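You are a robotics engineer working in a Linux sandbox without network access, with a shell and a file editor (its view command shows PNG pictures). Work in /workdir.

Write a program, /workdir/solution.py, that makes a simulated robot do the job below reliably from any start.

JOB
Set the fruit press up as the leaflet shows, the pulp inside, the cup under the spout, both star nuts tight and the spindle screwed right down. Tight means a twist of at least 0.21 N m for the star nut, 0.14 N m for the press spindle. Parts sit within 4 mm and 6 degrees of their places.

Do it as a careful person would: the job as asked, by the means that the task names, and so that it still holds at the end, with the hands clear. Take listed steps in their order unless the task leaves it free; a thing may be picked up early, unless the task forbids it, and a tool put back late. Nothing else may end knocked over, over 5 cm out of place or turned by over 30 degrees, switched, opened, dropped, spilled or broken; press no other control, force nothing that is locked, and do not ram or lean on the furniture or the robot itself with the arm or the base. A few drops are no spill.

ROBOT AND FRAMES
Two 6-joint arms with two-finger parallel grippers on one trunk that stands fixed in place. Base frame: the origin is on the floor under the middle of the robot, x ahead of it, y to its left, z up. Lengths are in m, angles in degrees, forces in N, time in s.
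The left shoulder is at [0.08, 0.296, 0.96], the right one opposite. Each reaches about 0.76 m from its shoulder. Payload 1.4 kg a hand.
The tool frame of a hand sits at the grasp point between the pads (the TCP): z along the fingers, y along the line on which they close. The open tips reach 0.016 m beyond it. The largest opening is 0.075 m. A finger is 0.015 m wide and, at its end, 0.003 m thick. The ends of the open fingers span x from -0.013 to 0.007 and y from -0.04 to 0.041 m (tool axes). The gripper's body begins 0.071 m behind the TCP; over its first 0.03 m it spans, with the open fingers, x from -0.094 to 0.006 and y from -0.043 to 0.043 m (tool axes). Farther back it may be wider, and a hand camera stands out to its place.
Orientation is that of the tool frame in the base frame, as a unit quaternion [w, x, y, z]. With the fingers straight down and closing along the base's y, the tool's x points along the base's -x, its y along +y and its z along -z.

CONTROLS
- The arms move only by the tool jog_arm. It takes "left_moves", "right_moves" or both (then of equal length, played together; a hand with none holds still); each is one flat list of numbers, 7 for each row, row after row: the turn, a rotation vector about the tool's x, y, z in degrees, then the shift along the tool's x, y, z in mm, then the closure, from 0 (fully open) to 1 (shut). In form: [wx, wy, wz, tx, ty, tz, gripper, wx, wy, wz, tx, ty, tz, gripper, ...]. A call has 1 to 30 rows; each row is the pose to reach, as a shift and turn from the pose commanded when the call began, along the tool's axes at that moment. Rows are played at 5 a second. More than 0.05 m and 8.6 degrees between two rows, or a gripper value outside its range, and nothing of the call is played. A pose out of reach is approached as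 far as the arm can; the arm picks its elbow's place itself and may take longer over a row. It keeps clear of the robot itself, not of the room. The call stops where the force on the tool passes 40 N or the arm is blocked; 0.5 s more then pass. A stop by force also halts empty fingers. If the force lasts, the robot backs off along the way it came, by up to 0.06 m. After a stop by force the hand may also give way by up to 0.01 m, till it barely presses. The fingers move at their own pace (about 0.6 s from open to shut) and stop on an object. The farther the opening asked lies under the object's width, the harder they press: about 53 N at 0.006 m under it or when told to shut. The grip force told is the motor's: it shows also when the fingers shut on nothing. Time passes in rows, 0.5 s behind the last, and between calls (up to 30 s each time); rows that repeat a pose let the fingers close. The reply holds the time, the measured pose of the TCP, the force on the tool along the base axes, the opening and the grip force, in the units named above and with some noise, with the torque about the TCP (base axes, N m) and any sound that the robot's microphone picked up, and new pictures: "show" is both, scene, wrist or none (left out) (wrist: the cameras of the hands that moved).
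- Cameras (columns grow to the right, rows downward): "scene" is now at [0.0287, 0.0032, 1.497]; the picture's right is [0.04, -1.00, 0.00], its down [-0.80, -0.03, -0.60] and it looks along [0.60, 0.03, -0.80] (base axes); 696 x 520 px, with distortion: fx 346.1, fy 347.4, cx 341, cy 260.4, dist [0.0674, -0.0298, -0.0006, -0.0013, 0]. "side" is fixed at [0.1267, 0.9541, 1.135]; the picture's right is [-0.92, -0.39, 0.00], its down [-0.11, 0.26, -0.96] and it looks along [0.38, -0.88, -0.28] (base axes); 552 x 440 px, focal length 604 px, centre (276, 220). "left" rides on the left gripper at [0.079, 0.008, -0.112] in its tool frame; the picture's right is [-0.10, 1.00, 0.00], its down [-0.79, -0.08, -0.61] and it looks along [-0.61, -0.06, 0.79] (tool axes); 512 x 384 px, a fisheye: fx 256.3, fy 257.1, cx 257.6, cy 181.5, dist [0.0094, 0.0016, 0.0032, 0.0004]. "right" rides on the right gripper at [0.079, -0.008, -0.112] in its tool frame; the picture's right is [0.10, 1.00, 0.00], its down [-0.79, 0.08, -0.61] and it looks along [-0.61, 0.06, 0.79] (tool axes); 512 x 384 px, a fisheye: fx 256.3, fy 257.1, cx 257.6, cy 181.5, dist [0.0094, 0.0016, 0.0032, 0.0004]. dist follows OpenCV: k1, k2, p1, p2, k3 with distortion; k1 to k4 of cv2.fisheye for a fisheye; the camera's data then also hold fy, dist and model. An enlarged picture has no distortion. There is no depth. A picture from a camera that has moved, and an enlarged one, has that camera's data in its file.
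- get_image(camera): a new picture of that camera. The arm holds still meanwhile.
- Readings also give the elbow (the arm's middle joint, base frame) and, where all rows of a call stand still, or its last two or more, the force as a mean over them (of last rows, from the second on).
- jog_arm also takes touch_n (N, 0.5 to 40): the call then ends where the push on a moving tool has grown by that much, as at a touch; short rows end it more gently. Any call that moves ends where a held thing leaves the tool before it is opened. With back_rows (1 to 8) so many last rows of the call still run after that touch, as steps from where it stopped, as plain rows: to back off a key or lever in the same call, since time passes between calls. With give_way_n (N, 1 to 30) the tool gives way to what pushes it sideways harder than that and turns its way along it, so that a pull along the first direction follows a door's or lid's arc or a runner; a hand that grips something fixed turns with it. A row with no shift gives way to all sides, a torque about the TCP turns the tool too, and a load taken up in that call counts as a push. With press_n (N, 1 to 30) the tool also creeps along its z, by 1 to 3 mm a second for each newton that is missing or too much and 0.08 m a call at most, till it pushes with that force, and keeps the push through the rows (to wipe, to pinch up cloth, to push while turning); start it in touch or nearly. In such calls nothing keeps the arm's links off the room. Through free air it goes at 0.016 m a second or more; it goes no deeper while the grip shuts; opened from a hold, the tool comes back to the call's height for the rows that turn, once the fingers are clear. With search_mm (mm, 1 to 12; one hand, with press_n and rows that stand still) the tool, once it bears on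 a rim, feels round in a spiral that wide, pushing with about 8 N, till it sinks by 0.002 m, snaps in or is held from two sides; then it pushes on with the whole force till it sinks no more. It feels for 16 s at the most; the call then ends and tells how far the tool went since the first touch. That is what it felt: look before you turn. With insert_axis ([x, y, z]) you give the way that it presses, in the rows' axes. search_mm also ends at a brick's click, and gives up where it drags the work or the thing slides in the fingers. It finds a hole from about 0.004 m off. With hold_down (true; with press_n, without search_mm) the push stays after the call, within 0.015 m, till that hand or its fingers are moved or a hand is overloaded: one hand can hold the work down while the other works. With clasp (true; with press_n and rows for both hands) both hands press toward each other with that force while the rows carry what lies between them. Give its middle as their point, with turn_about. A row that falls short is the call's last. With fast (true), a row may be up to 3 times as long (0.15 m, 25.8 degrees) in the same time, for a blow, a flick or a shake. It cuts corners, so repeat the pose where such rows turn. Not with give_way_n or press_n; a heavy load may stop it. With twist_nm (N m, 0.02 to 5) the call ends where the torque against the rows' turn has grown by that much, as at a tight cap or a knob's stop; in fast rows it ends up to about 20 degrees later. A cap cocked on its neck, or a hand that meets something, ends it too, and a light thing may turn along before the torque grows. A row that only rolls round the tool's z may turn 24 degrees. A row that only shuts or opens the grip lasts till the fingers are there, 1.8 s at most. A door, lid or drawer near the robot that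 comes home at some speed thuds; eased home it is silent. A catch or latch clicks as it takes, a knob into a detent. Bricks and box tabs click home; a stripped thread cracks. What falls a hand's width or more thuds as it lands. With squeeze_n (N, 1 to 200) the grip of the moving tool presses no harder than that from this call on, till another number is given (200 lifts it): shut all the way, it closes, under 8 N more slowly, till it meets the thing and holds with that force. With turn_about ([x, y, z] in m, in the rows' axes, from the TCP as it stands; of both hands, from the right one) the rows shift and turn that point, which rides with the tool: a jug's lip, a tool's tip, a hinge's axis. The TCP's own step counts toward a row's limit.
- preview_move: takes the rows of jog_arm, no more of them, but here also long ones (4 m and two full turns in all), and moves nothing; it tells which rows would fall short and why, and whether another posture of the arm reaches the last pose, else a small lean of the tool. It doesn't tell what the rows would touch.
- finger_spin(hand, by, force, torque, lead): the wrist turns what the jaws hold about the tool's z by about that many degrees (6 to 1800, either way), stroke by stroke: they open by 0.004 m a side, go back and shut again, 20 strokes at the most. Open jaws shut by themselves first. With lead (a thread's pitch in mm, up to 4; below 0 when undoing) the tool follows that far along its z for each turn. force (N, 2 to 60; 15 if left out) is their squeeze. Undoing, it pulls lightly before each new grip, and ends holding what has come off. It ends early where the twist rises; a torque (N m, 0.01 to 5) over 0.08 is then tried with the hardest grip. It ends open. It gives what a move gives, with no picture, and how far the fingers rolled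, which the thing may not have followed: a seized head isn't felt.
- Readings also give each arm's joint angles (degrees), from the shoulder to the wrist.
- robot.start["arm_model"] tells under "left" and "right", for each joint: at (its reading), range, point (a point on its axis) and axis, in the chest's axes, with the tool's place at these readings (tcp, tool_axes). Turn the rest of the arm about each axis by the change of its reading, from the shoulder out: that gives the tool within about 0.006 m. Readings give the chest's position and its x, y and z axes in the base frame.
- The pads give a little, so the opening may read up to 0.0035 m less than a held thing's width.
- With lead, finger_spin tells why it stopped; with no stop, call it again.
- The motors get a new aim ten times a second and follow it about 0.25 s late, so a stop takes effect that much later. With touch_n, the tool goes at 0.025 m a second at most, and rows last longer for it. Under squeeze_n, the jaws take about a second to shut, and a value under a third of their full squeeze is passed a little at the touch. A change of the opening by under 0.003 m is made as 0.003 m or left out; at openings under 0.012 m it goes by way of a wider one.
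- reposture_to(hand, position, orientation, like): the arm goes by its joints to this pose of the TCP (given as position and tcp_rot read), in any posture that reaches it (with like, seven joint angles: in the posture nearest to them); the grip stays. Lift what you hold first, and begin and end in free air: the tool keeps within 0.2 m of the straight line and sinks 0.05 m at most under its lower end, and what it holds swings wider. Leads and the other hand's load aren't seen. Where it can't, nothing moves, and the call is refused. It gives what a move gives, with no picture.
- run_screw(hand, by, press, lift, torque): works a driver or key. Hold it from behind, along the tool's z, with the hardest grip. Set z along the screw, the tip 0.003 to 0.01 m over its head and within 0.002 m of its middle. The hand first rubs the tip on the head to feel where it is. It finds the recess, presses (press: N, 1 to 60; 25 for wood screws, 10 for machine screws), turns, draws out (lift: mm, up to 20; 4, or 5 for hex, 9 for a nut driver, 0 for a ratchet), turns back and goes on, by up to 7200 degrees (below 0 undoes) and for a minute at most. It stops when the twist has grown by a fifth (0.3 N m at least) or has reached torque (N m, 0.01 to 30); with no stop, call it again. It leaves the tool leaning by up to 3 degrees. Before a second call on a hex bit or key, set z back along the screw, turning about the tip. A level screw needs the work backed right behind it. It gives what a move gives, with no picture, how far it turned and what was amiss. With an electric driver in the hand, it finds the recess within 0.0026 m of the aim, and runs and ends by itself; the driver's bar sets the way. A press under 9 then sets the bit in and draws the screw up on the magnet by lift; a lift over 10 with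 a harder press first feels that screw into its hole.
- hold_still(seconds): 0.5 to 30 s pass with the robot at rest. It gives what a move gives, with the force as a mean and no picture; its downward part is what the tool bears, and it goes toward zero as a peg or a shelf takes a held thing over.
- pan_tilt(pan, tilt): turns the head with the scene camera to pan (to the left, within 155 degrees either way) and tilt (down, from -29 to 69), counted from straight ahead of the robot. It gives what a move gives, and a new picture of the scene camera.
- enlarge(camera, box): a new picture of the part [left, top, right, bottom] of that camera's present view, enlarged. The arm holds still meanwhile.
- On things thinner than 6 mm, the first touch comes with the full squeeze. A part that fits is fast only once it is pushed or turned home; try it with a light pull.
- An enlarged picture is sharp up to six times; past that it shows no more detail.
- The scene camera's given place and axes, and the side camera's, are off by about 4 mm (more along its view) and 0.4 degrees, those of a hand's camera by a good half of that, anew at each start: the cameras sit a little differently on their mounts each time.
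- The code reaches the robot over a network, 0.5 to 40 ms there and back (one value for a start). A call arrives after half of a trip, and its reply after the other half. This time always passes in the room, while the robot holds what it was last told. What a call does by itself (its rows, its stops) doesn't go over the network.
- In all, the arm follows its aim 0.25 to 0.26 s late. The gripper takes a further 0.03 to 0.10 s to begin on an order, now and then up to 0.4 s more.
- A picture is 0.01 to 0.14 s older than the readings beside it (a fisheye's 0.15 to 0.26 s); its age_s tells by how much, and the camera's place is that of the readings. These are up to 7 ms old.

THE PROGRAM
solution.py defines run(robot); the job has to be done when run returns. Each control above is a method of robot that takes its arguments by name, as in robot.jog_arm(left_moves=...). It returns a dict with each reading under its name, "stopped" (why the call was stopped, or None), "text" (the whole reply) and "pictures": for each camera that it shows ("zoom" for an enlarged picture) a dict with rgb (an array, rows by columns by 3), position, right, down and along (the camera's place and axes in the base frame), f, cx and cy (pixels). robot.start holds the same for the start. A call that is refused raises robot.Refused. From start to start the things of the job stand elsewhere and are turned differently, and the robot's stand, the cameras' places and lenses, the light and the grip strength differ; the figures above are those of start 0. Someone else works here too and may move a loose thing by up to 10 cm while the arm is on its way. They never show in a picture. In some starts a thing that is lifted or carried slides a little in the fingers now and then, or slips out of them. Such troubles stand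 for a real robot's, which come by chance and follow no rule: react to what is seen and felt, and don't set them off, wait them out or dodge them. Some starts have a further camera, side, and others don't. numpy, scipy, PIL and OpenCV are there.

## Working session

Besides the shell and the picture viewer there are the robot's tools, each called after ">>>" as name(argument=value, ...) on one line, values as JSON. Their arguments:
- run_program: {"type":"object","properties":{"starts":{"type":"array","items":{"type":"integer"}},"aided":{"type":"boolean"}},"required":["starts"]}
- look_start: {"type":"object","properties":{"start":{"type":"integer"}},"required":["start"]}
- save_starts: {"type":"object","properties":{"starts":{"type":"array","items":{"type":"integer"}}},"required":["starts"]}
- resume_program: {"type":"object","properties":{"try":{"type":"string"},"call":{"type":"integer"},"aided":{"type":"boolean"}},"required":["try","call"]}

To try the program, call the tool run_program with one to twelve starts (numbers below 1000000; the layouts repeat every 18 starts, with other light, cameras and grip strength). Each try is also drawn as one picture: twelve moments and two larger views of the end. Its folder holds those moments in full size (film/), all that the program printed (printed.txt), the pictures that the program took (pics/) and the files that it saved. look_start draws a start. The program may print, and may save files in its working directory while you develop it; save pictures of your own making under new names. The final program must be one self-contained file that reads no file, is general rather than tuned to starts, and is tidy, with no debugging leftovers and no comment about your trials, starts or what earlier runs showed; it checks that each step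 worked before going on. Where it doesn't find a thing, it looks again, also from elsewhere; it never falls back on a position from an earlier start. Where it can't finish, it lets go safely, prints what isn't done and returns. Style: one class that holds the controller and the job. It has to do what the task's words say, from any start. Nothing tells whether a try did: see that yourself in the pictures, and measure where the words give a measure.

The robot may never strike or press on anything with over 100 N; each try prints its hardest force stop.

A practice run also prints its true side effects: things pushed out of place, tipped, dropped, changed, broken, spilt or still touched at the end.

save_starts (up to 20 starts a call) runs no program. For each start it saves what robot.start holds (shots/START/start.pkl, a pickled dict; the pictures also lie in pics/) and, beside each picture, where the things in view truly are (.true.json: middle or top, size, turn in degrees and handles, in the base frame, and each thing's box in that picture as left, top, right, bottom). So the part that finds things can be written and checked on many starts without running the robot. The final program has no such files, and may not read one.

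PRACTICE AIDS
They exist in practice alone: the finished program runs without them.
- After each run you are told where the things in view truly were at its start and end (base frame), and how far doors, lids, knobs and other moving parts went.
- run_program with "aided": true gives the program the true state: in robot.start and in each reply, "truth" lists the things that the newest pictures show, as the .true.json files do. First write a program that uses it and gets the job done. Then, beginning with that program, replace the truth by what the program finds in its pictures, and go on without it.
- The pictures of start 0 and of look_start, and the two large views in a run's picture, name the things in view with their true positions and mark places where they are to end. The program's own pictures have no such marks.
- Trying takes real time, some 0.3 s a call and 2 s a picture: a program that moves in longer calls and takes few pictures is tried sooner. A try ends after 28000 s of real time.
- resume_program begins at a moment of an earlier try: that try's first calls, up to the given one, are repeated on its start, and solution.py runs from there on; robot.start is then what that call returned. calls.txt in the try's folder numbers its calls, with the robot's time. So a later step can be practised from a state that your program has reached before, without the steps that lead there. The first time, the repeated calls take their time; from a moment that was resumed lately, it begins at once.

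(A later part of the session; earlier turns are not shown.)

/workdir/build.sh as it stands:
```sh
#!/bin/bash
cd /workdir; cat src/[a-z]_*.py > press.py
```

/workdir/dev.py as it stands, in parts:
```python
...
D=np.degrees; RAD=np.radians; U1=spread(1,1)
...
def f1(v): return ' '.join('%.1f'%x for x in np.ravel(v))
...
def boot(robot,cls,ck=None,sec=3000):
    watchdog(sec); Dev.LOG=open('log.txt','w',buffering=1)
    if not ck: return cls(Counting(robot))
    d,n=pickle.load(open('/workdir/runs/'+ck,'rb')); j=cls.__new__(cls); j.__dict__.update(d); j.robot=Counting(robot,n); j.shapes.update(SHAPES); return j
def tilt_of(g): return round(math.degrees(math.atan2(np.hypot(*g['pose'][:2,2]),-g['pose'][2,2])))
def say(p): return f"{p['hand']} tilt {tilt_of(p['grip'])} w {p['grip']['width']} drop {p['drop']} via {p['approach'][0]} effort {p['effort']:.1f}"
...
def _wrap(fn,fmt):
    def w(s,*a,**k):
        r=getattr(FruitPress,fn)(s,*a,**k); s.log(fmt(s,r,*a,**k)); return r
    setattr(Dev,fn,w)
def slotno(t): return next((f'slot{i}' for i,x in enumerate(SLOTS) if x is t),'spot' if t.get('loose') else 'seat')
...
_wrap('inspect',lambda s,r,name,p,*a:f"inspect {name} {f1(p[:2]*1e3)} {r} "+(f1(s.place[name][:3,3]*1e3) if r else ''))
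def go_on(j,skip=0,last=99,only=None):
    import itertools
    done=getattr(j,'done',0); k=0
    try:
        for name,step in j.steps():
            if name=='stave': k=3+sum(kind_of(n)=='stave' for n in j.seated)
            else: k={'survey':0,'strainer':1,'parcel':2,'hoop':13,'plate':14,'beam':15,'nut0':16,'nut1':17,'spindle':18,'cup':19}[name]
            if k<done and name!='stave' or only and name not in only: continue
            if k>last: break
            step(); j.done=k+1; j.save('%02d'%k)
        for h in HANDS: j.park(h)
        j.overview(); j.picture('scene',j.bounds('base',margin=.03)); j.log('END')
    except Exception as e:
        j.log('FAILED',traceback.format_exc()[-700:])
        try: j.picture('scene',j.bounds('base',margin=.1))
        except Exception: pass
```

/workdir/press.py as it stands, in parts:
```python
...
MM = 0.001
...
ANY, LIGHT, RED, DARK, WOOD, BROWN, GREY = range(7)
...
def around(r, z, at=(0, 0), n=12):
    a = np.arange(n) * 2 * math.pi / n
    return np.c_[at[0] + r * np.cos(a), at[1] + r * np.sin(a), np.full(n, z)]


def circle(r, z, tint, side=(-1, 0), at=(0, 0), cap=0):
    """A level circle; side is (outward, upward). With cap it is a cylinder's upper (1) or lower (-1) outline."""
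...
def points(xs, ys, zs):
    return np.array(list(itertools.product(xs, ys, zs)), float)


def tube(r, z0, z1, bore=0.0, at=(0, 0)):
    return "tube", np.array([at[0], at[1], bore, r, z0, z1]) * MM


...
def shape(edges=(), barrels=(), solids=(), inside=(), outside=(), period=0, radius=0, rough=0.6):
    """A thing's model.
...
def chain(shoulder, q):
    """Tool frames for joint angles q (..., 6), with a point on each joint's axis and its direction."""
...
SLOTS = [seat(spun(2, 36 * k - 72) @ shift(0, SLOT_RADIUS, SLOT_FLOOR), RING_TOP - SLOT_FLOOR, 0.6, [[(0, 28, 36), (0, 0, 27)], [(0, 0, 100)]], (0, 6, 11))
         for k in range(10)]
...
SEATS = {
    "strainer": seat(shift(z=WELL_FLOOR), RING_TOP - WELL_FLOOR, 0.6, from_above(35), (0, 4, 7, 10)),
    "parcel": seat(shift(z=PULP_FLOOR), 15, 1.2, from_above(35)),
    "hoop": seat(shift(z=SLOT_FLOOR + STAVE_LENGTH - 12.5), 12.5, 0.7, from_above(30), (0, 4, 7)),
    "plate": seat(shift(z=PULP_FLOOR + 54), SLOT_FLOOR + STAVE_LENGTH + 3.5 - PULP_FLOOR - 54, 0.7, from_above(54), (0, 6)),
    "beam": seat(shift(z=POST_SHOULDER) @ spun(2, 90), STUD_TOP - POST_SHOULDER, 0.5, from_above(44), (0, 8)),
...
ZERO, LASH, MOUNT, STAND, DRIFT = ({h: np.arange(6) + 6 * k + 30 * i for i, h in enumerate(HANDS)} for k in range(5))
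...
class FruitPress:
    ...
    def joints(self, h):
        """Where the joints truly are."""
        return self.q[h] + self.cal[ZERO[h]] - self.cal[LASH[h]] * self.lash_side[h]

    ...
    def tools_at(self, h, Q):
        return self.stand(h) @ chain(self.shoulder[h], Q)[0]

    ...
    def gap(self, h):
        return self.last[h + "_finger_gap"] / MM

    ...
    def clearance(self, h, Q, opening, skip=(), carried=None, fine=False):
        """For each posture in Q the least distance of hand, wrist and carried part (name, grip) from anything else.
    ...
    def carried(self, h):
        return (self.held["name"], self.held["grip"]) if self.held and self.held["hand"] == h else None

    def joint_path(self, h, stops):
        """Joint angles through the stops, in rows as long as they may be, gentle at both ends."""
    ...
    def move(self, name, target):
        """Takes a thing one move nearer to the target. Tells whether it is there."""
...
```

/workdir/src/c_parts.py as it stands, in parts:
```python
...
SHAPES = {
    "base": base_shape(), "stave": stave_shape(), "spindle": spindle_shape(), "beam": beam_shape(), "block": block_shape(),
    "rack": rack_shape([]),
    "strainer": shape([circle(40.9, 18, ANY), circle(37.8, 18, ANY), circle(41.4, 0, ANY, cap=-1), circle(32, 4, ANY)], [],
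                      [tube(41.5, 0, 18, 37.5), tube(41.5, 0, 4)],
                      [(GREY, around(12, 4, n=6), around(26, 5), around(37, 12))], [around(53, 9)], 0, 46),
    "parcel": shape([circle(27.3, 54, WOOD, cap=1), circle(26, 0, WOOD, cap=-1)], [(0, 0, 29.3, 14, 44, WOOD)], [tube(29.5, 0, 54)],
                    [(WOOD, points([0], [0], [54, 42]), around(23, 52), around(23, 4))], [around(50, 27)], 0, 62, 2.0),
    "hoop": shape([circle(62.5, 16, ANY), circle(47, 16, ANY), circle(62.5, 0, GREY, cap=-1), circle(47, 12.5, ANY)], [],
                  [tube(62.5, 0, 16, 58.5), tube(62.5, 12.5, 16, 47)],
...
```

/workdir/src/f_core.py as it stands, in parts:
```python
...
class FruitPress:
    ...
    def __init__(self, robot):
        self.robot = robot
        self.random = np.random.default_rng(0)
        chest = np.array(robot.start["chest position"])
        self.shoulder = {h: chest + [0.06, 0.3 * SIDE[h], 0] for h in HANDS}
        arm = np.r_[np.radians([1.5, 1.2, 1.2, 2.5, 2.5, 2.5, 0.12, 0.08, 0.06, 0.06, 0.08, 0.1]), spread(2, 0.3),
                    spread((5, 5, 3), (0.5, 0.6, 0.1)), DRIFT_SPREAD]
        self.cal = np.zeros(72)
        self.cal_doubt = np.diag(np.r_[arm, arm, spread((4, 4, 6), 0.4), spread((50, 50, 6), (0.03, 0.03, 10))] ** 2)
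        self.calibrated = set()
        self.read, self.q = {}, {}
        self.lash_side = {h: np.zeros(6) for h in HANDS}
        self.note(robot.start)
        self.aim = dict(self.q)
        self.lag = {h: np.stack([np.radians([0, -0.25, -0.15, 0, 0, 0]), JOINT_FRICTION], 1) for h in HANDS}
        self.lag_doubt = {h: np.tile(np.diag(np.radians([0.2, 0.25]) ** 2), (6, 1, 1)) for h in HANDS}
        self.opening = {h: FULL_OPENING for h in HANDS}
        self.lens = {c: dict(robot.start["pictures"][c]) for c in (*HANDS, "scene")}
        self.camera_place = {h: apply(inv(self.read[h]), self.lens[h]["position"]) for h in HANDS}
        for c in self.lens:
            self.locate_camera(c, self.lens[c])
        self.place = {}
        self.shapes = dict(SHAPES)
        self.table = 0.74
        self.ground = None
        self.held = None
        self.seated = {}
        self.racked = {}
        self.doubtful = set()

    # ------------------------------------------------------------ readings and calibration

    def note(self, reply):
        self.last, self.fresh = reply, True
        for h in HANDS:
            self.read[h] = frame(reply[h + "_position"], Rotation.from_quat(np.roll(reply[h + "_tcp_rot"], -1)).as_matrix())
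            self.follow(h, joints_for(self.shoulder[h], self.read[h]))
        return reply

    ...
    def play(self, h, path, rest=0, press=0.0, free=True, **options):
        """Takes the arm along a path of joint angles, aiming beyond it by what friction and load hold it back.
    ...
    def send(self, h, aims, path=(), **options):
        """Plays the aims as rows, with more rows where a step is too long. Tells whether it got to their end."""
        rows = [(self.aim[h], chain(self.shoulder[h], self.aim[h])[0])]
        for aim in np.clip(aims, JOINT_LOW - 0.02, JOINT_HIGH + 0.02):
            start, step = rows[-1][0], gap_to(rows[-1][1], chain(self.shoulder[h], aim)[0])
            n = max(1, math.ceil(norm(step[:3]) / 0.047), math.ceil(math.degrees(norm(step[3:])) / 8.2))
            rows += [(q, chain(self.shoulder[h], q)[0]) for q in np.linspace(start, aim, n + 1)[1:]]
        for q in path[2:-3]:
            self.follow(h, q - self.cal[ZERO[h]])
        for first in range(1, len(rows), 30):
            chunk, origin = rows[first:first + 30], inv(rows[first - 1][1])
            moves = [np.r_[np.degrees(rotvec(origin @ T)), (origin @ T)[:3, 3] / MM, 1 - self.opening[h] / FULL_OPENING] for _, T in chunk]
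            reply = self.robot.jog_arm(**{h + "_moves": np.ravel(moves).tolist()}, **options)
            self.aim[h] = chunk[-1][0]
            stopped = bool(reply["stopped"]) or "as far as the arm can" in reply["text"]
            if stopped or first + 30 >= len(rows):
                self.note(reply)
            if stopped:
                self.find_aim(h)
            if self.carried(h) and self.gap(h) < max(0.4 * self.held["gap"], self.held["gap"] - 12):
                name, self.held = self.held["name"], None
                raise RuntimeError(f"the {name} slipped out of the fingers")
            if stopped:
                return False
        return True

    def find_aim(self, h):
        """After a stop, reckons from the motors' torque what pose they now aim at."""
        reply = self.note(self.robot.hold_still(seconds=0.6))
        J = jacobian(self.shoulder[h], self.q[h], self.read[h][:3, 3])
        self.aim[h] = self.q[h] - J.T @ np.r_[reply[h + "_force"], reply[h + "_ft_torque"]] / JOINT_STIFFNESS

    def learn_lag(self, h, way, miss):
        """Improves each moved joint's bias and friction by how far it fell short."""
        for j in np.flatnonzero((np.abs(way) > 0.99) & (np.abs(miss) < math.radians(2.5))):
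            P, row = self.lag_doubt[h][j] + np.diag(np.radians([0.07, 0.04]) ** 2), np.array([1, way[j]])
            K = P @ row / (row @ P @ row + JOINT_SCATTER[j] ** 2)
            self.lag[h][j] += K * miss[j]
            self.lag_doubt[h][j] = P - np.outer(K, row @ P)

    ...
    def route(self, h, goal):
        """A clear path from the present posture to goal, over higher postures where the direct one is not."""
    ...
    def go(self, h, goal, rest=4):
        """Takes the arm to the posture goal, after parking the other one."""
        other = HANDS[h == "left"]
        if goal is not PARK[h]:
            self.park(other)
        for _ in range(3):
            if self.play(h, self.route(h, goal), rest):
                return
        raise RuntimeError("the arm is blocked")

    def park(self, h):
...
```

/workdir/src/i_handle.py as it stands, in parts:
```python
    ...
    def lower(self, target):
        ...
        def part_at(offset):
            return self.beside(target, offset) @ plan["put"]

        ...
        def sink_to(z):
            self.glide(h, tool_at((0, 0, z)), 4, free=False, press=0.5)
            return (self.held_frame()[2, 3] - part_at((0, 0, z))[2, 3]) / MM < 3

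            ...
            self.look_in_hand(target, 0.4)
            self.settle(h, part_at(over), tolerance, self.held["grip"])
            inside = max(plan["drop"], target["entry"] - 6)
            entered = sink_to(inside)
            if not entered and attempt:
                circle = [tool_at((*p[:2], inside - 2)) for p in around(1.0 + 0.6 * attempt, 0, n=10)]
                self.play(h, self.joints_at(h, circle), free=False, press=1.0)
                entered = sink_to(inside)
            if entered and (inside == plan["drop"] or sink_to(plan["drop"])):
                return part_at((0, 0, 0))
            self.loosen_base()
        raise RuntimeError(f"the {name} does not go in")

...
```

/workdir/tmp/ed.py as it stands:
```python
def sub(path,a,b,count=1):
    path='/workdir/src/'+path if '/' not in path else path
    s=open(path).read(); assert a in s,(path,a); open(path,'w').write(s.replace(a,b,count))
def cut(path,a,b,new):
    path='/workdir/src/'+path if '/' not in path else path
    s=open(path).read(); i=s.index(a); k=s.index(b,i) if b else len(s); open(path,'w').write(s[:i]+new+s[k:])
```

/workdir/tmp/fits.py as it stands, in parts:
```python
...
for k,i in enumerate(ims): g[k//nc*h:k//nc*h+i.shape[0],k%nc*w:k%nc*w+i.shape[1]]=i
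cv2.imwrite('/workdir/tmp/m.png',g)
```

```bash
cd /workdir
cat > tmp/e1.py <<'EOF'
import sys; sys.path.insert(0,'/workdir/tmp')
from ed import *
sub('f_core.py','''                self.find_aim(h)
''','''                self.aim[h] = self.q[h]
                self.fix_aim(h)
''')
cut('f_core.py','    def find_aim(self, h):','    def learn_lag','''    def fix_aim(self, h):
        """A stop leaves the motors aiming at an unknown pose; this gives them the one noted as their aim."""
        T = chain(self.shoulder[h], self.aim[h])[0]
        try:
            self.note(self.robot.reposture_to(hand=h, position=T[:3, 3].tolist(), like=self.last[h + "_joint angles"],
                                              orientation=np.roll(Rotation.from_matrix(T[:3, :3]).as_quat(), 1).tolist()))
            self.adrift.discard(h)
        except self.robot.Refused:
            self.adrift.add(h)

''')
sub('f_core.py','''        self.doubtful = set()
''','''        self.doubtful = set()
        self.adrift = set()
''')
sub('f_core.py','''        for _ in range(3):
            if self.play(h, self.route(h, goal), rest):
''','''        for _ in range(3):
            if h in self.adrift:
                self.fix_aim(h)
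            if self.play(h, self.route(h, goal), rest):
''')
sub('i_handle.py','''            if entered and (inside == plan["drop"] or sink_to(plan["drop"])):
                return part_at((0, 0, 0))
''','''            if entered:
                if inside > plan["drop"]:
                    sink_to(plan["drop"])
                return part_at((0, 0, 0))
''')
cut('c_parts.py','    "parcel": shape(','    "hoop": shape(','''    "parcel": shape([circle(26.5, 53, ANY, cap=1), circle(25.5, 0, ANY, cap=-1)], [(0, 0, 29.3, 14, 44, ANY)], [tube(29.5, 0, 54)],
                    [(WOOD, points([0], [0], [54, 42]), around(23, 52), around(23, 4))], [around(50, 27)], 0, 62, 3.0),
''')
sub('/workdir/dev.py',"j.shapes.update(SHAPES); return j","j.shapes.update(SHAPES); j.__dict__.update({k:v for k,v in dict(doubtful=set(),adrift=set()).items() if k not in d}); return j")
sub('/workdir/dev.py',"def go_on(","_wrap('fix_aim',lambda s,r,h:f'  fix_aim {s.adrift}')\ndef go_on(")
EOF
python3 tmp/e1.py && ./build.sh && cat > solution.py <<'EOF'
import sys; sys.path.insert(0,'/workdir')
from dev import *
def run(robot): go_on(boot(robot,Dev,None,9000))
EOF
python3 -c "import dev"
```

```text
(no output)
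```

>>> run_program(starts=[1,2,3,5,6,8,9,11])

```text
start 1: the program ran to its end; ended at 408 s after 177 calls; force stops 0; side effects: press stave1 is still touched; picture: runs/022_start1/film.png
truly, at the start (base frame, m): press base middle [0.461, -0.003, 0.838], turned 179.0 degrees; oak stave middle [0.31, 0.294, 0.791], turned -76.0 degrees; oak stave middle [0.319, 0.259, 0.791], turned -76.0 degrees; oak stave middle [0.328, 0.224, 0.791], turned -76.0 degrees; oak stave middle [0.337, 0.189, 0.791], turned -76.0 degrees; oak stave middle [0.346, 0.154, 0.791], turned -76.0 degrees; oak stave middle [0.361, 0.307, 0.791], turned -76.0 degrees; oak stave middle [0.369, 0.272, 0.791], turned -76.0 degrees; oak stave middle [0.378, 0.237, 0.791], turned -76.0 degrees; oak stave middle [0.387, 0.202, 0.791], turned -76.0 degrees; oak stave middle [0.396, 0.167, 0.791], turned -76.0 degrees; strainer dish middle [0.356, -0.338, 0.749], turned -86.0 degrees; apple pulp parcel middle [0.504, 0.179, 0.767], turned -25.0 degrees; top hoop middle [0.568, -0.262, 0.748], turned -142.0 degrees; pressing plate middle [0.354, -0.217, 0.757], turned -85.0 degrees; cross beam middle [0.246, -0.162, 0.752], turned 90.0 degrees
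truly, at the end (base frame, m): press base middle [0.461, -0.003, 0.838], turned 179.0 degrees; oak stave middle [0.156, 0.449, 0.974], turned 60.0 degrees; oak stave middle [0.443, -0.081, 0.837], turned -19.0 degrees; oak stave middle [0.501, -0.064, 0.837], turned -128.0 degrees; oak stave middle [0.41, -0.031, 0.837], turned -92.0 degrees; oak stave middle [0.511, -0.034, 0.837], turned -91.0 degrees; oak stave middle [0.365, 0.308, 0.791], turned -76.0 degrees; oak stave middle [0.373, 0.273, 0.791], turned -76.0 degrees; oak stave middle [0.382, 0.238, 0.791], turned -76.0 degrees; oak stave middle [0.39, 0.203, 0.791], turned -76.0 degrees; oak stave middle [0.475, -0.081, 0.837], turned -164.0 degrees; strainer dish middle [0.46, -0.034, 0.801], turned -53.0 degrees; apple pulp parcel middle [0.459, -0.032, 0.823], turned -12.0 degrees; top hoop middle [0.568, -0.262, 0.748], turned -142.0 degrees; pressing plate middle [0.354, -0.217, 0.757], turned -85.0 degrees; cross beam middle [0.246, -0.162, 0.752], turned 90.0 degrees
there is no clear way for the arm

start 2: the program ran to its end; ended at 308 s after 120 calls; force stops 0; side effects: press strainer on the floor; picture: runs/022_start2/film.png
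truly, at the start (base frame, m): press base middle [0.475, -0.05, 0.838], turned -90.0 degrees; oak stave middle [0.335, 0.259, 0.791], turned -91.0 degrees; oak stave middle [0.334, 0.223, 0.791], turned -91.0 degrees; oak stave middle [0.334, 0.187, 0.791], turned -91.0 degrees; oak stave middle [0.333, 0.151, 0.791], turned -91.0 degrees; oak stave middle [0.333, 0.115, 0.791], turned -91.0 degrees; oak stave middle [0.387, 0.258, 0.791], turned -91.0 degrees; oak stave middle [0.386, 0.222, 0.791], turned -91.0 degrees; oak stave middle [0.386, 0.186, 0.791], turned -91.0 degrees; oak stave middle [0.385, 0.15, 0.791], turned -91.0 degrees; oak stave middle [0.385, 0.114, 0.791], turned -91.0 degrees; strainer dish middle [0.738, -0.411, 0.749], turned 106.0 degrees; apple pulp parcel middle [0.473, 0.36, 0.767], turned 60.0 degrees; top hoop middle [0.606, -0.261, 0.748], turned -89.0 degrees; pressing plate middle [0.456, -0.251, 0.757], turned -69.0 degrees; cross beam middle [0.354, -0.285, 0.752], turned -89.0 degrees
truly, at the end (base frame, m): press base middle [0.475, -0.05, 0.838], turned -90.0 degrees; oak stave middle [0.335, 0.259, 0.791], turned -91.0 degrees; oak stave middle [0.334, 0.223, 0.791], turned -91.0 degrees; oak stave middle [0.334, 0.187, 0.791], turned -91.0 degrees; oak stave middle [0.333, 0.151, 0.791], turned -91.0 degrees; oak stave middle [0.333, 0.115, 0.791], turned -91.0 degrees; oak stave middle [0.387, 0.258, 0.791], turned -91.0 degrees; oak stave middle [0.386, 0.222, 0.791], turned -91.0 degrees; oak stave middle [0.386, 0.186, 0.791], turned -91.0 degrees; oak stave middle [0.385, 0.15, 0.791], turned -91.0 degrees; oak stave middle [0.385, 0.114, 0.791], turned -91.0 degrees; strainer dish middle [0.421, -0.368,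 0.009], turned -174.0 degrees; apple pulp parcel middle [0.473, 0.36, 0.767], turned 60.0 degrees; top hoop middle [0.606, -0.261, 0.748], turned -89.0 degrees; pressing plate middle [0.456, -0.251, 0.757], turned -69.0 degrees; cross beam middle [0.354, -0.285, 0.752], turned -89.0 degrees
the strainer is not where it was
the strainer is not to be found
the strainer is not to be found

start 3: the program ran to its end; ended at 1485 s after 620 calls; force stops 0; side effects: press screw is still touched; picture: runs/022_start3/film.png
truly, at the start (base frame, m): press base middle [0.434, -0.06, 0.838], turned -89.0 degrees; oak stave middle [0.378, 0.284, 0.791], turned -94.0 degrees; oak stave middle [0.376, 0.248, 0.791], turned -94.0 degrees; oak stave middle [0.374, 0.212, 0.791], turned -94.0 degrees; oak stave middle [0.371, 0.176, 0.791], turned -94.0 degrees; oak stave middle [0.369, 0.141, 0.791], turned -94.0 degrees; oak stave middle [0.43, 0.281, 0.791], turned -94.0 degrees; oak stave middle [0.428, 0.245, 0.791], turned -94.0 degrees; oak stave middle [0.425, 0.209, 0.791], turned -94.0 degrees; oak stave middle [0.423, 0.173, 0.791], turned -94.0 degrees; oak stave middle [0.421, 0.137, 0.791], turned -94.0 degrees; strainer dish middle [0.387, -0.375, 0.749], turned -80.0 degrees; apple pulp parcel middle [0.509, 0.153, 0.767], turned -86.0 degrees; top hoop middle [0.557, -0.263, 0.748], turned -93.0 degrees; pressing plate middle [0.389, -0.265, 0.757], turned -91.0 degrees; cross beam middle [0.287, -0.329, 0.752], turned -80.0 degrees
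truly, at the end (base frame, m): press base middle [0.434, -0.06, 0.838], turned -89.0 degrees; oak stave middle [0.464, -0.11, 0.837], turned -179.0 degrees; oak stave middle [0.463, -0.009, 0.837], turned -179.0 degrees; oak stave middle [0.492, -0.018, 0.837], turned -35.0 degrees; oak stave middle [0.494, -0.099, 0.837], turned -143.0 degrees; oak stave middle [0.511, -0.043, 0.837], turned -71.0 degrees; oak stave middle [0.434, -0.019, 0.837], turned 37.0 degrees; oak stave middle [0.416, -0.044, 0.837], turned -107.0 degrees; oak stave middle [0.416, -0.075, 0.837], turned -71.0 degrees; oak stave middle [0.435, -0.101, 0.837], turned -36.0 degrees; oak stave middle [0.512, -0.074, 0.837], turned -107.0 degrees; strainer dish middle [0.463, -0.06, 0.801], turned -22.0 degrees; apple pulp parcel middle [0.465, -0.059, 0.823], turned -175.0 degrees; top hoop middle [0.465, -0.059, 0.878], turned -77.0 degrees; pressing plate middle [0.462, -0.06, 0.867], turned -60.0 degrees; cross beam middle [0.463, -0.059, 0.92], turned -89.0 degrees

start 5: the program ran to its end; ended at 1735 s after 696 calls; force stops 0; side effects: press cup is still touched; picture: runs/022_start5/film.png
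truly, at the start (base frame, m): press base middle [0.419, -0.101, 0.838], turned -90.0 degrees; oak stave middle [0.331, 0.21, 0.791], turned -89.0 degrees; oak stave middle [0.332, 0.174, 0.791], turned -89.0 degrees; oak stave middle [0.333, 0.138, 0.791], turned -89.0 degrees; oak stave middle [0.333, 0.102, 0.791], turned -89.0 degrees; oak stave middle [0.334, 0.066, 0.791], turned -89.0 degrees; oak stave middle [0.383, 0.211, 0.791], turned -89.0 degrees; oak stave middle [0.384, 0.175, 0.791], turned -89.0 degrees; oak stave middle [0.385, 0.139, 0.791], turned -89.0 degrees; oak stave middle [0.385, 0.103, 0.791], turned -89.0 degrees; oak stave middle [0.386, 0.067, 0.791], turned -89.0 degrees; strainer dish middle [0.416, -0.397, 0.749], turned 171.0 degrees; apple pulp parcel middle [0.536, 0.064, 0.767], turned 50.0 degrees; top hoop middle [0.554, -0.293, 0.748], turned -93.0 degrees; pressing plate middle [0.415, -0.277, 0.757], turned -100.0 degrees; cross beam middle [0.273, -0.313, 0.752], turned -88.0 degrees
truly, at the end (base frame, m): press base middle [0.419, -0.103, 0.838], turned -90.0 degrees; oak stave middle [0.497, -0.087, 0.837], turned -72.0 degrees; oak stave middle [0.478, -0.062, 0.837], turned -36.0 degrees; oak stave middle [0.449, -0.153, 0.837], turned 0.0 degrees; oak stave middle [0.449, -0.052, 0.837], turned 0.0 degrees; oak stave middle [0.497, -0.118, 0.837], turned -108.0 degrees; oak stave middle [0.4, -0.119, 0.837], turned -72.0 degrees; oak stave middle [0.4, -0.087, 0.837], turned -108.0 degrees; oak stave middle [0.419, -0.062, 0.837], turned -145.0 degrees; oak stave middle [0.419, -0.144, 0.837], turned 144.0 degrees; oak stave middle [0.479, -0.144, 0.837], turned -144.0 degrees; strainer dish middle [0.448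, -0.103, 0.801], turned -133.0 degrees; apple pulp parcel middle [0.448, -0.1, 0.823], turned 34.0 degrees; top hoop middle [0.448, -0.103, 0.878], turned -91.0 degrees; pressing plate middle [0.446, -0.103, 0.867], turned -102.0 degrees; cross beam middle [0.448, -0.103, 0.92], turned -90.0 degrees
the plate is not where it was
the spindle is not where it was
there is no clear way for the arm

start 6: the program ran to its end; ended at 1962 s after 827 calls; force stops 0; side effects: press cup is still touched; picture: runs/022_start6/film.png
truly, at the start (base frame, m): press base middle [0.407, -0.053, 0.838], turned -89.0 degrees; oak stave middle [0.344, 0.295, 0.791], turned -112.0 degrees; oak stave middle [0.331, 0.262, 0.791], turned -112.0 degrees; oak stave middle [0.317, 0.228, 0.791], turned -112.0 degrees; oak stave middle [0.304, 0.195, 0.791], turned -112.0 degrees; oak stave middle [0.291, 0.161, 0.791], turned -112.0 degrees; oak stave middle [0.392, 0.276, 0.791], turned -112.0 degrees; oak stave middle [0.379, 0.242, 0.791], turned -112.0 degrees; oak stave middle [0.366, 0.209, 0.791], turned -112.0 degrees; oak stave middle [0.352, 0.175, 0.791], turned -112.0 degrees; oak stave middle [0.339, 0.142, 0.791], turned -112.0 degrees; strainer dish middle [0.478, -0.457, 0.749], turned 103.0 degrees; apple pulp parcel middle [0.482, 0.151, 0.767], turned 96.0 degrees; top hoop middle [0.536, -0.25, 0.748], turned -90.0 degrees; pressing plate middle [0.409, -0.249, 0.757], turned -86.0 degrees; cross beam middle [0.289, -0.349, 0.752], turned -96.0 degrees
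truly, at the end (base frame, m): press base middle [0.406, -0.053, 0.838], turned -89.0 degrees; oak stave middle [0.484, -0.035, 0.837], turned 109.0 degrees; oak stave middle [0.465, -0.011, 0.837], turned 145.0 degrees; oak stave middle [0.406, -0.012, 0.837], turned -143.0 degrees; oak stave middle [0.435, -0.002, 0.837], turned -179.0 degrees; oak stave middle [0.485, -0.067, 0.837], turned -107.0 degrees; oak stave middle [0.408, -0.093, 0.837], turned 146.0 degrees; oak stave middle [0.389, -0.069, 0.837], turned 109.0 degrees; oak stave middle [0.388, -0.038, 0.837], turned 73.0 degrees; oak stave middle [0.438, -0.103, 0.837], turned -179.0 degrees; oak stave middle [0.467, -0.092, 0.837], turned -144.0 degrees; strainer dish middle [0.437, -0.053, 0.801], turned 161.0 degrees; apple pulp parcel middle [0.435, -0.052, 0.823], turned 113.0 degrees; top hoop middle [0.436, -0.052, 0.878], turned -75.0 degrees; pressing plate middle [0.435, -0.053, 0.867], turned -70.0 degrees; cross beam middle [0.436, -0.052, 0.92], turned 91.0 degrees
the spindle is not where it was
the spindle is not where it was
the cup is not where it was
the cup is not where it was
there is no clear way for the arm

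start 8: the program ran to its end; ended at 1133 s after 500 calls; force stops 0; side effects: none; picture: runs/022_start8/film.png
truly, at the start (base frame, m): press base middle [0.437, 0.013, 0.838], turned -89.0 degrees; oak stave middle [0.332, 0.353, 0.791], turned -95.0 degrees; oak stave middle [0.329, 0.317, 0.791], turned -95.0 degrees; oak stave middle [0.326, 0.281, 0.791], turned -95.0 degrees; oak stave middle [0.323, 0.245, 0.791], turned -95.0 degrees; oak stave middle [0.32, 0.21, 0.791], turned -95.0 degrees; oak stave middle [0.384, 0.349, 0.791], turned -95.0 degrees; oak stave middle [0.381, 0.313, 0.791], turned -95.0 degrees; oak stave middle [0.378, 0.277, 0.791], turned -95.0 degrees; oak stave middle [0.375, 0.241, 0.791], turned -95.0 degrees; oak stave middle [0.372, 0.205, 0.791], turned -95.0 degrees; strainer dish middle [0.43, -0.37, 0.749], turned 176.0 degrees; apple pulp parcel middle [0.616, 0.097, 0.767], turned -79.0 degrees; top hoop middle [0.554, -0.206, 0.748], turned -86.0 degrees; pressing plate middle [0.409, -0.186, 0.757], turned -98.0 degrees; cross beam middle [0.314, -0.262, 0.752], turned -86.0 degrees
truly, at the end (base frame, m): press base middle [0.437, 0.013, 0.838], turned -89.0 degrees; oak stave middle [0.515, 0.03, 0.837], turned 109.0 degrees; oak stave middle [0.496, 0.055, 0.837], turned 145.0 degrees; oak stave middle [0.436, 0.054, 0.837], turned -143.0 degrees; oak stave middle [0.468, -0.037, 0.837], turned -179.0 degrees; oak stave middle [0.515, -0.001, 0.837], turned -107.0 degrees; oak stave middle [0.497, -0.027, 0.837], turned -143.0 degrees; oak stave middle [0.438, -0.028, 0.837], turned 145.0 degrees; oak stave middle [0.418, 0.028, 0.837], turned 73.0 degrees; oak stave middle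 [0.419, -0.003, 0.837], turned -71.0 degrees; oak stave middle [0.466, 0.064, 0.837], turned -179.0 degrees; strainer dish middle [0.466, 0.013, 0.801], turned -123.0 degrees; apple pulp parcel middle [0.465, 0.013, 0.823], turned -48.0 degrees; top hoop middle [0.466, 0.014, 0.878], turned -53.0 degrees; pressing plate middle [0.464, 0.013, 0.867], turned -82.0 degrees; cross beam middle [0.466, 0.014, 0.92], turned -89.0 degrees

start 9: the program ran to its end; ended at 1416 s after 569 calls; force stops 0; side effects: none; picture: runs/022_start9/film.png
truly, at the start (base frame, m): press base middle [0.446, 0.067, 0.838], turned -91.0 degrees; oak stave middle [0.345, 0.407, 0.791], turned -83.0 degrees; oak stave middle [0.349, 0.372, 0.791], turned -83.0 degrees; oak stave middle [0.353, 0.336, 0.791], turned -83.0 degrees; oak stave middle [0.357, 0.3, 0.791], turned -83.0 degrees; oak stave middle [0.361, 0.264, 0.791], turned -83.0 degrees; oak stave middle [0.397, 0.413, 0.791], turned -83.0 degrees; oak stave middle [0.401, 0.378, 0.791], turned -83.0 degrees; oak stave middle [0.405, 0.342, 0.791], turned -83.0 degrees; oak stave middle [0.409, 0.306, 0.791], turned -83.0 degrees; oak stave middle [0.413, 0.27, 0.791], turned -83.0 degrees; strainer dish middle [0.428, -0.34, 0.749], turned 43.0 degrees; apple pulp parcel middle [0.272, 0.304, 0.767], turned 5.0 degrees; top hoop middle [0.589, -0.151, 0.748], turned 163.0 degrees; pressing plate middle [0.425, -0.15, 0.757], turned -104.0 degrees; cross beam middle [0.306, -0.233, 0.752], turned -92.0 degrees
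truly, at the end (base frame, m): press base middle [0.446, 0.067, 0.838], turned -91.0 degrees; oak stave middle [0.525, 0.081, 0.837], turned 107.0 degrees; oak stave middle [0.507, 0.106, 0.837], turned 143.0 degrees; oak stave middle [0.428, 0.083, 0.837], turned 71.0 degrees; oak stave middle [0.475, 0.015, 0.837], turned 178.0 degrees; oak stave middle [0.478, 0.117, 0.837], turned 179.0 degrees; oak stave middle [0.505, 0.025, 0.837], turned -145.0 degrees; oak stave middle [0.448, 0.108, 0.837], turned -145.0 degrees; oak stave middle [0.428, 0.052, 0.837], turned 108.0 degrees; oak stave middle [0.446, 0.025, 0.837], turned -37.0 degrees; oak stave middle [0.524, 0.049, 0.837], turned -109.0 degrees; strainer dish middle [0.475, 0.066, 0.801], turned 100.0 degrees; apple pulp parcel middle [0.474, 0.066, 0.823], turned 18.0 degrees; top hoop middle [0.476, 0.066, 0.878], turned -169.0 degrees; pressing plate middle [0.474, 0.065, 0.867], turned -106.0 degrees; cross beam middle [0.476, 0.066, 0.92], turned -91.0 degrees
the spindle is not where it was
a straight move is out of reach
no grip takes the spindle to its place
no grip takes the spindle to its place

start 11: the program ran to its end; ended at 655 s after 302 calls; force stops 0; side effects: press hoop is still touched; picture: runs/022_start11/film.png
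truly, at the start (base frame, m): press base middle [0.429, -0.152, 0.838], turned -90.0 degrees; oak stave middle [0.322, 0.18, 0.791], turned -90.0 degrees; oak stave middle [0.322, 0.144, 0.791], turned -90.0 degrees; oak stave middle [0.321, 0.108, 0.791], turned -90.0 degrees; oak stave middle [0.321, 0.072, 0.791], turned -90.0 degrees; oak stave middle [0.321, 0.036, 0.791], turned -90.0 degrees; oak stave middle [0.374, 0.18, 0.791], turned -90.0 degrees; oak stave middle [0.374, 0.144, 0.791], turned -90.0 degrees; oak stave middle [0.373, 0.108, 0.791], turned -90.0 degrees; oak stave middle [0.373, 0.072, 0.791], turned -90.0 degrees; oak stave middle [0.373, 0.036, 0.791], turned -90.0 degrees; strainer dish middle [0.45, -0.499, 0.749], turned 37.0 degrees; apple pulp parcel middle [0.5, 0.049, 0.767], turned -10.0 degrees; top hoop middle [0.535, -0.35, 0.748], turned -90.0 degrees; pressing plate middle [0.397, -0.339, 0.757], turned -93.0 degrees; cross beam middle [0.294, -0.431, 0.752], turned 104.0 degrees
truly, at the end (base frame, m): press base middle [0.429, -0.152, 0.838], turned -90.0 degrees; oak stave middle [0.429, -0.111, 0.837], turned -144.0 degrees; oak stave middle [0.458, -0.102, 0.837], turned 180.0 degrees; oak stave middle [0.459, -0.203, 0.837], turned -180.0 degrees; oak stave middle [0.488, -0.111, 0.837], turned 144.0 degrees; oak stave middle [0.6, -0.141, 0.744], turned 131.0 degrees; oak stave middle [0.41, -0.137, 0.837], turned -108.0 degrees; oak stave middle [0.411, -0.168, 0.837], turned 108.0 degrees; oak stave middle [0.429, -0.193, 0.837], turned 144.0 degrees; oak stave middle [0.489, -0.193, 0.837], turned -144.0 degrees; oak stave middle [0.507, -0.167, 0.837], turned -108.0 degrees; strainer dish middle [0.46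, -0.152, 0.801], turned -176.0 degrees; apple pulp parcel middle [0.457, -0.152, 0.823], turned -39.0 degrees; top hoop middle [0.104, -0.48, 0.999], turned 120.0 degrees; pressing plate middle [0.397, -0.339, 0.757], turned -93.0 degrees; cross beam middle [0.294, -0.431, 0.752], turned 104.0 degrees
the strainer slipped out of the fingers
there is no clear way for the arm
```

```bash
cd /workdir; for s in 1 2 3 5 6 8 9 11; do echo "== $s"; grep -E 'SITS.*False|FAILED|RuntimeError|END|inspect|Error' runs/022_start$s/log.txt | cut -c1-150; grep CHECKPOINT runs/022_start$s/log.txt | tail -1; done
```

```text
== 1
[176 408s] FAILED ^^^^^^^^^^^^^^^^^^^^^^^^^^^^^^^^^^^^^^^^^^^^^^^^^^^^^
    raise RuntimeError("there is no clear way for the arm")
RuntimeError: there is no clear way for the arm
[166 385s] CHECKPOINT 07 cpu 133
== 2
[67 179s] inspect strainer 268.0 -380.0 False 
[70 187s] inspect strainer 220.0 0.0 False 
[72 190s] inspect strainer 220.0 150.0 False 
[75 199s] inspect strainer 220.0 -150.0 False 
[78 208s] inspect strainer 220.0 300.0 False 
[81 216s] inspect strainer 220.0 -300.0 False 
[81 216s] inspect strainer 620.0 0.0 False 
[84 224s] inspect strainer 620.0 200.0 False 
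[87 233s] inspect strainer 620.0 -200.0 False 
[98 250s] inspect strainer 220.0 0.0 False 
[100 253s] inspect strainer 220.0 150.0 False 
[103 264s] inspect strainer 220.0 -150.0 False 
[106 271s] inspect strainer 220.0 300.0 False 
[109 279s] inspect strainer 220.0 -300.0 False 
[109 279s] inspect strainer 620.0 0.0 False 
[112 288s] inspect strainer 620.0 200.0 False 
[115 299s] inspect strainer 620.0 -200.0 False 
[119 308s] FAILED Traceback (most recent call last):
    raise RuntimeError(f"the {name} is not in its place")
RuntimeError: the strainer is not in its place
[32 78s] CHECKPOINT 00 cpu 9
== 3
[544 1346s] inspect spindle 597.5 68.4 True 619.8 128.8 746.6
[561 1379s] SITS spindle False
[619 1485s] FAILED Traceback (most recent call last):
    raise RuntimeError(f"the fingers missed the {name}")
RuntimeError: the fingers missed the spindle
[537 1334s] CHECKPOINT 17 cpu 139
== 5
[302 647s] inspect plate 334.5 -293.3 True 334.7 -293.9 741.6
[551 1339s] inspect spindle 573.0 243.6 True 622.1 200.1 745.3
[564 1364s] inspect spindle 572.3 243.8 True 619.1 205.4 745.1
[695 1734s] FAILED                         ~~~~~~~~^^^^^^^^^^^^^^^^^^^^^
    raise RuntimeError("there is no clear way for the arm")
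RuntimeError: there is no clear way for the arm
[683 1703s] CHECKPOINT 18 cpu 153
== 6
[572 1394s] inspect spindle 595.8 243.9 True 519.2 224.5 743.9
[584 1412s] inspect spindle 595.6 244.3 True 525.1 203.6 743.8
[596 1432s] inspect spindle 595.2 244.0 True 651.3 282.9 743.8
[775 1841s] inspect cup 685.4 -766.2 False 
[777 1846s] inspect cup 527.6 -185.8 False 
[779 1852s] inspect cup 220.0 0.0 False 
[782 1862s] inspect cup 220.0 150.0 False 
[785 1870s] inspect cup 220.0 -150.0 False 
[788 1877s] inspect cup 220.0 300.0 False 
[791 1886s] inspect cup 220.0 -300.0 False 
[794 1899s] inspect cup 620.0 0.0 False 
[796 1904s] inspect cup 620.0 200.0 False 
[799 1914s] inspect cup 620.0 -200.0 True 703.0 -275.9 740.0
[811 1933s] inspect cup 703.1 -275.9 True 704.3 -276.3 740.0
[826 1962s] FAILED                         ~~~~~~~~^^^^^^^^^^^^^^^^^^^^^
    raise RuntimeError("there is no clear way for the arm")
RuntimeError: there is no clear way for the arm
[764 1823s] CHECKPOINT 18 cpu 160
== 8
[280 602s] SITS stave7 False
[493 1120s] SITS nut1 False
[499 1133s] FAILED Traceback (most recent call last):
    raise RuntimeError(f"the fingers missed the {name}")
RuntimeError: the fingers missed the nut1
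[471 1078s] CHECKPOINT 16 cpu 159
== 9
[151 350s] SITS stave4 False
[546 1364s] inspect spindle 581.8 277.6 True 500.5 300.8 743.7
[558 1383s] inspect spindle 581.0 277.5 True 641.6 298.4 743.6
[568 1416s] FAILED Traceback (most recent call last):
    raise RuntimeError(f"the {name} is not in its place")
RuntimeError: the spindle is not in its place
[539 1353s] CHECKPOINT 17 cpu 160
== 11
[53 150s] inspect strainer 428.0 -478.6 True 429.5 -476.5 739.2
[123 314s] SITS stave4 False
[301 654s] FAILED )
    raise RuntimeError("there is no clear way for the arm")
RuntimeError: there is no clear way for the arm
[291 627s] CHECKPOINT 12 cpu 131
```

```bash
cd /workdir; for s in 1 11; do echo "== $s"; tail -22 runs/022_start$s/log.txt | cut -c1-150; done; echo == 2; sed -n '/CHECKPOINT 00/,/inspect/p' runs/022_start2/log.txt | cut -c1-150
```

```text
== 1
[166 385s] CHECKPOINT 07 cpu 133
[166 385s] CHOOSE stave0 -> slot3 left tilt 18 w 9 drop 0 via (0, 28, 36) effort 1.0 at 304.6 299.1
[168 391s]   measure rack 0.71 1.4 -1.2 -0.2 -0.1 0.4 -0.5
[170 394s]   glide 1.8 -0.3 -31.3 err -0.2 -0.3 -0.9 0.0 0.3 0.1 F -0.2 0.8 3.5 
[171 396s]   close 1 gap 8.1 42.0
[176 408s]   base scene True share 0.81 moved 0.1 -0.1 -0.0 0.0 0.0 -0.1 | base 0.1 -0.2 0.0 -0.1
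[176 408s] FAILED ^^^^^^^^^^^^^^^^^^^^^^^^^^^^^^^^^^^^^^^^^^^^^^^^^^^^^
  File "/workdir/press.py", line 1705, in fit
    if self.move(name, target):
       ~~~~~~~~~^^^^^^^^^^^^^^
  File "/workdir/press.py", line 1694, in move
    T = self.lower(stop)
  File "/workdir/press.py", line 1501, in lower
    self.go(h, self.joints_at(h, tool_at(plan["approach"][0])))
    ~~~~~~~^^^^^^^^^^^^^^^^^^^^^^^^^^^^^^^^^^^^^^^^^^^^^^^^^^^^
  File "/workdir/press.py", line 1150, in go
    if self.play(h, self.route(h, goal), rest):
                    ~~~~~~~~~~^^^^^^^^^
  File "/workdir/press.py", line 1139, in route
    raise RuntimeError("there is no clear way for the arm")
RuntimeError: there is no clear way for the arm

== 11
[291 627s] CHOOSE hoop -> seat right tilt 6 w 15.5 drop 0 via (0, 0, 30) effort 0.7 at 533.5 -354.5
[293 636s]   measure hoop 0.75 0.6 -1.8 -1.3 0.0 0.1 0.0
[295 640s]   glide 1.9 -0.6 -31.8 err -0.7 0.3 -0.8 0.1 0.2 -0.0 F 1.3 0.1 3.1 
[296 641s]   close 1 gap 15.7 32.1
[301 654s]   base scene True share 0.81 moved -0.2 -0.1 -0.1 -0.0 -0.0 0.0 | base -0.3 -0.0 -0.0 0.0
[301 654s] FAILED )
                        ~~~~~~~~^^^^^^^^^^^^^^^^^^^
  File "/workdir/press.py", line 1705, in fit
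    if self.move(name, target):
       ~~~~~~~~~^^^^^^^^^^^^^^
  File "/workdir/press.py", line 1694, in move
    T = self.lower(stop)
  File "/workdir/press.py", line 1501, in lower
    self.go(h, self.joints_at(h, tool_at(plan["approach"][0])))
    ~~~~~~~^^^^^^^^^^^^^^^^^^^^^^^^^^^^^^^^^^^^^^^^^^^^^^^^^^^^
  File "/workdir/press.py", line 1150, in go
    if self.play(h, self.route(h, goal), rest):
                    ~~~~~~~~~~^^^^^^^^^
  File "/workdir/press.py", line 1139, in route
    raise RuntimeError("there is no clear way for the arm")
RuntimeError: there is no clear way for the arm

== 2
[32 78s] CHECKPOINT 00 cpu 9
[32 78s] CHOOSE strainer -> spot right tilt 48 w 7.5 drop 0 via (0, 0, 44.0) effort 1.5 at 735.5 -424.6
[34 100s]   measure strainer 0.82 1.7 -2.4 3.8 -0.3 -0.3 0.0
[36 104s]   glide -1.8 0.7 -36.6 err 1.2 0.3 3.4 0.0 -0.2 0.1 F 0.5 0.2 2.6 
[41 111s]   settle True 5 1.3 0.3 3.4 0.0 -0.2 0.1 -> -1.4 0.6 0.9 1.5 0.3 0.8
[42 113s]   close 1 gap 7.2 27.1
[45 119s]   measure strainer 0.51 -1.5 -1.6 -1.4 -5.7 4.8 0.4
[46 122s]   glide 5.7 -5.6 -38.9 err 1.4 1.2 3.9 0.9 -0.5 -0.8 F -0.4 3.6 5.3 
[47 122s]   measure strainer 0.46 0.0 -0.1 -1.6 -0.4 -0.1 0.0
[47 122s]   measure strainer 0.86 -2.1 -1.5 -6.2 -1.2 -6.5 0.2
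[48 124s]   settle True 1 -0.7 -0.3 -2.3 -0.2 -7.0 -0.5 -> 0.9 0.3 0.7 -0.5 -1.2 -3.5
[49 126s]   glide 1.8 0.7 -4.4 err 2.2 -1.3 3.5 0.2 -0.3 -0.2 F -3.5 3.2 7.1 
[50 127s]   glide -2.0 1.5 -0.4 err 1.2 -0.0 0.4 -0.2 -0.6 -0.1 F 1.5 -5.3 -2.0 
[51 127s]   measure strainer 0.88 -0.7 -0.4 -2.5 -0.1 -0.4 0.1
[52 129s]   settle True 1 0.5 -0.4 -2.2 -0.3 -1.0 0.0 -> 0.1 -0.1 -0.8 0.1 0.5 -1.0
[53 130s]   glide 0.3 0.5 -1.9 err 2.0 0.6 1.5 0.5 -0.6 0.0 F -1.5 5.0 3.4 
[55 134s] CHOOSE strainer -> seat right tilt 0 w 7.5 drop 10 via (0, 0, 35) effort 3.9 at 268.0 -380.0
[57 168s]   measure strainer 0.09 -7.6 -5.2 0.2 0.0 -0.0 0.0
[61 174s]   base scene True share 0.82 moved 0.0 0.0 -0.0 0.0 -0.0 0.1 | base -0.1 -0.0 -0.0 0.1
[67 179s] inspect strainer 268.0 -380.0 False 
```

View /workdir/runs/022_start2/film.png

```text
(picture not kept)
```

```bash
cd /workdir; cat tmp/fake.py; cat > tmp/ghost.py <<'EOF'
import sys; sys.path.insert(0,'/workdir')
from dev import *
import dev
class Nothing:
    n=0; Refused=Exception
class Ghost(FruitPress):
    """perfect execution, no vision"""
    V=True
    def log(s,*a):
        if s.V: print(*a)
    def send(s,h,aims,path=(),**o):
        if len(path): s.q[h]=path[-1]-s.cal[ZERO[h]]+s.cal[LASH[h]]*s.lash_side[h]; s.cal[DRIFT[h]]=0; s.rows=getattr(s,'rows',0)+len(aims)
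        s.last[h+'_finger_gap']=(s.opening[h] or s._w)*MM
        return not o.get('twist_nm')
    def learn_lag(s,*a): pass
    def take(s,name,plan): s._w=plan['grip']['width']; return super().take(name,plan)
    def close(s,h,sq): s.opening[h]=0; s.last[h+'_finger_gap']=s._w*MM; return s._w
    def look_at(s,*a,**k): return True
    def look_in_hand(s,*a,**k): return True
    def sits(s,*a,**k): return True
    def sight_screw(s,*a,**k): return None
    def sweep(s,name):
        r=super().sweep(name); s._w=r[1]['width']; s._t=0; s.log('sweep',name,r[0],tilt_of(r[1]),r[2]); return r
    def twist(s,*a): s._t+=.15; return s._t
    def find(s,name):
        s.doubtful.discard(name)
        if name not in s.place: raise KeyError(name)
    def recover(s,*a): raise
    def choose(s,name,t):
        r=super().choose(name,t); s.log(f"CHOOSE {name} -> {dev.slotno(r[1])} {say(r[0])} at {f1(s.place[name][:2,3]*1e3)}"); return r
def load(ck,cls=Ghost):
    d,n=pickle.load(open('/workdir/runs/'+ck,'rb')); j=cls.__new__(cls); j.__dict__.update(d); j.robot=Nothing(); j.shapes.update(SHAPES); j.last=dict(j.last); return j
def nearest(j,h,q,opening,carried=None):
    out={}; place=dict(j.place)
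    for n in place: out[n]=j.clearance(h,q,opening,[m for m in place if m!=n],carried)[0]*1e3
    out['none']=j.clearance(h,q,opening,list(place),carried)[0]*1e3
    return {k:round(v,1) for k,v in sorted(out.items(),key=lambda x:x[1])[:3]}
EOF
cat > tmp/r1.py <<'EOF'
from ghost import *
class G(Ghost):
    def route(s,h,goal):
        try: return super().route(h,goal)
        except RuntimeError:
            st=s.joints(h); op=max(s.gap(h),s.opening[h]); print(' from',D(st),'to',D(goal)); print(nearest(s,h,st,op,s.carried(h)),nearest(s,h,goal,op,s.carried(h)))
            for q in s.joint_path(h,[st,goal])[::2]: print('   ',s.tools_at(h,q)[:3,3]*1e3,nearest(s,h,q,op,s.carried(h)))
            raise
for ck,name,t in [('022_start11/ck/12.pkl','hoop',SEATS['hoop']),('022_start5/ck/18.pkl','cup',SEATS['cup']),('022_start1/ck/07.pkl','stave0',SLOTS[3])]:
    j=load(ck,G)
    try: j.move(name,t); print('ok')
    except RuntimeError as e: print(e)
EOF
cd tmp; timeout 500 python3 r1.py
```

```text
from vis import *
class Fake:
    """replays survey pictures"""
    def __init__(s,k):
        s.start=pickle.load(open(f'/workdir/shots/{k}/start.pkl','rb')); s.k=k; s.base={a:b for a,b in s.start.items() if a!='pictures'}
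    def jog_arm(s,**kw): return dict(s.base)
    def pan_tilt(s,**kw): return dict(s.base,pictures={'scene':cam.load(sorted(glob.glob(f'/workdir/survey/{s.k}/*scene.png'))[-1])})
    def enlarge(s,**kw): return dict(s.base,pictures={'zoom':cam.load(sorted(glob.glob(f'/workdir/survey/{s.k}/*zoom.png'))[0])})
class FJ(FruitPress):
    def tiles(s): return [s.locate_camera('scene',cam.load(f)) for f in sorted(glob.glob(f'/workdir/survey/{s.robot.k}/*zoom.png'))[1:]]+[s.lens['scene']]
def surveyed(k):
    j=FJ(Fake(k)); j.survey(); return j
def show(j,p,sc=1.0):
    return draw(p,[(j.shape_of(n),T,(255,0,255) if n=='spindle' else (0,255,0)) for n,T in j.place.items() if n not in('leaflet','base')],sc)
CHOOSE hoop -> seat right tilt 6 w 15.5 drop 0 via (0, 0, 30) effort 0.7 at 533.5 -354.5
 from [ -4.18  41.71  88.87  50.84   6.03 -93.71] to [ 24.03  23.57  89.66  66.72   6.44 -81.04]
{'base': np.float64(17.8), 'leaflet': np.float64(25.7), 'beam': np.float64(30.0)} {'base': np.float64(17.2), 'stave4': np.float64(17.5), 'stave9': np.float64(17.5)}
    [ 478.44 -348.26  810.91] {'base': np.float64(9.0), 'leaflet': np.float64(27.4), 'beam': np.float64(30.0)}
    [ 472.7  -304.26  837.07] {'base': np.float64(-11.5), 'stave7': np.float64(18.9), 'stave8': np.float64(18.9)}
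    [ 453.71 -244.87  873.22] {'base': np.float64(-5.8), 'stave2': np.float64(-1.6), 'stave9': np.float64(-1.6)}
    [ 424.88 -194.25  906.17] {'base': np.float64(-1.4), 'stave6': np.float64(2.5), 'stave3': np.float64(2.5)}
    [ 408.09 -173.04  921.13] {'base': np.float64(17.2), 'stave4': np.float64(17.5), 'stave9': np.float64(17.5)}
there is no clear way for the arm
CHOOSE cup -> seat right tilt 24 w 50 drop 0 via (28, 0, 30) effort 0.7 at 531.9 -424.3
ok
CHOOSE stave0 -> slot3 left tilt 18 w 9 drop 0 via (0, 28, 36) effort 1.0 at 304.6 299.1
ok
```

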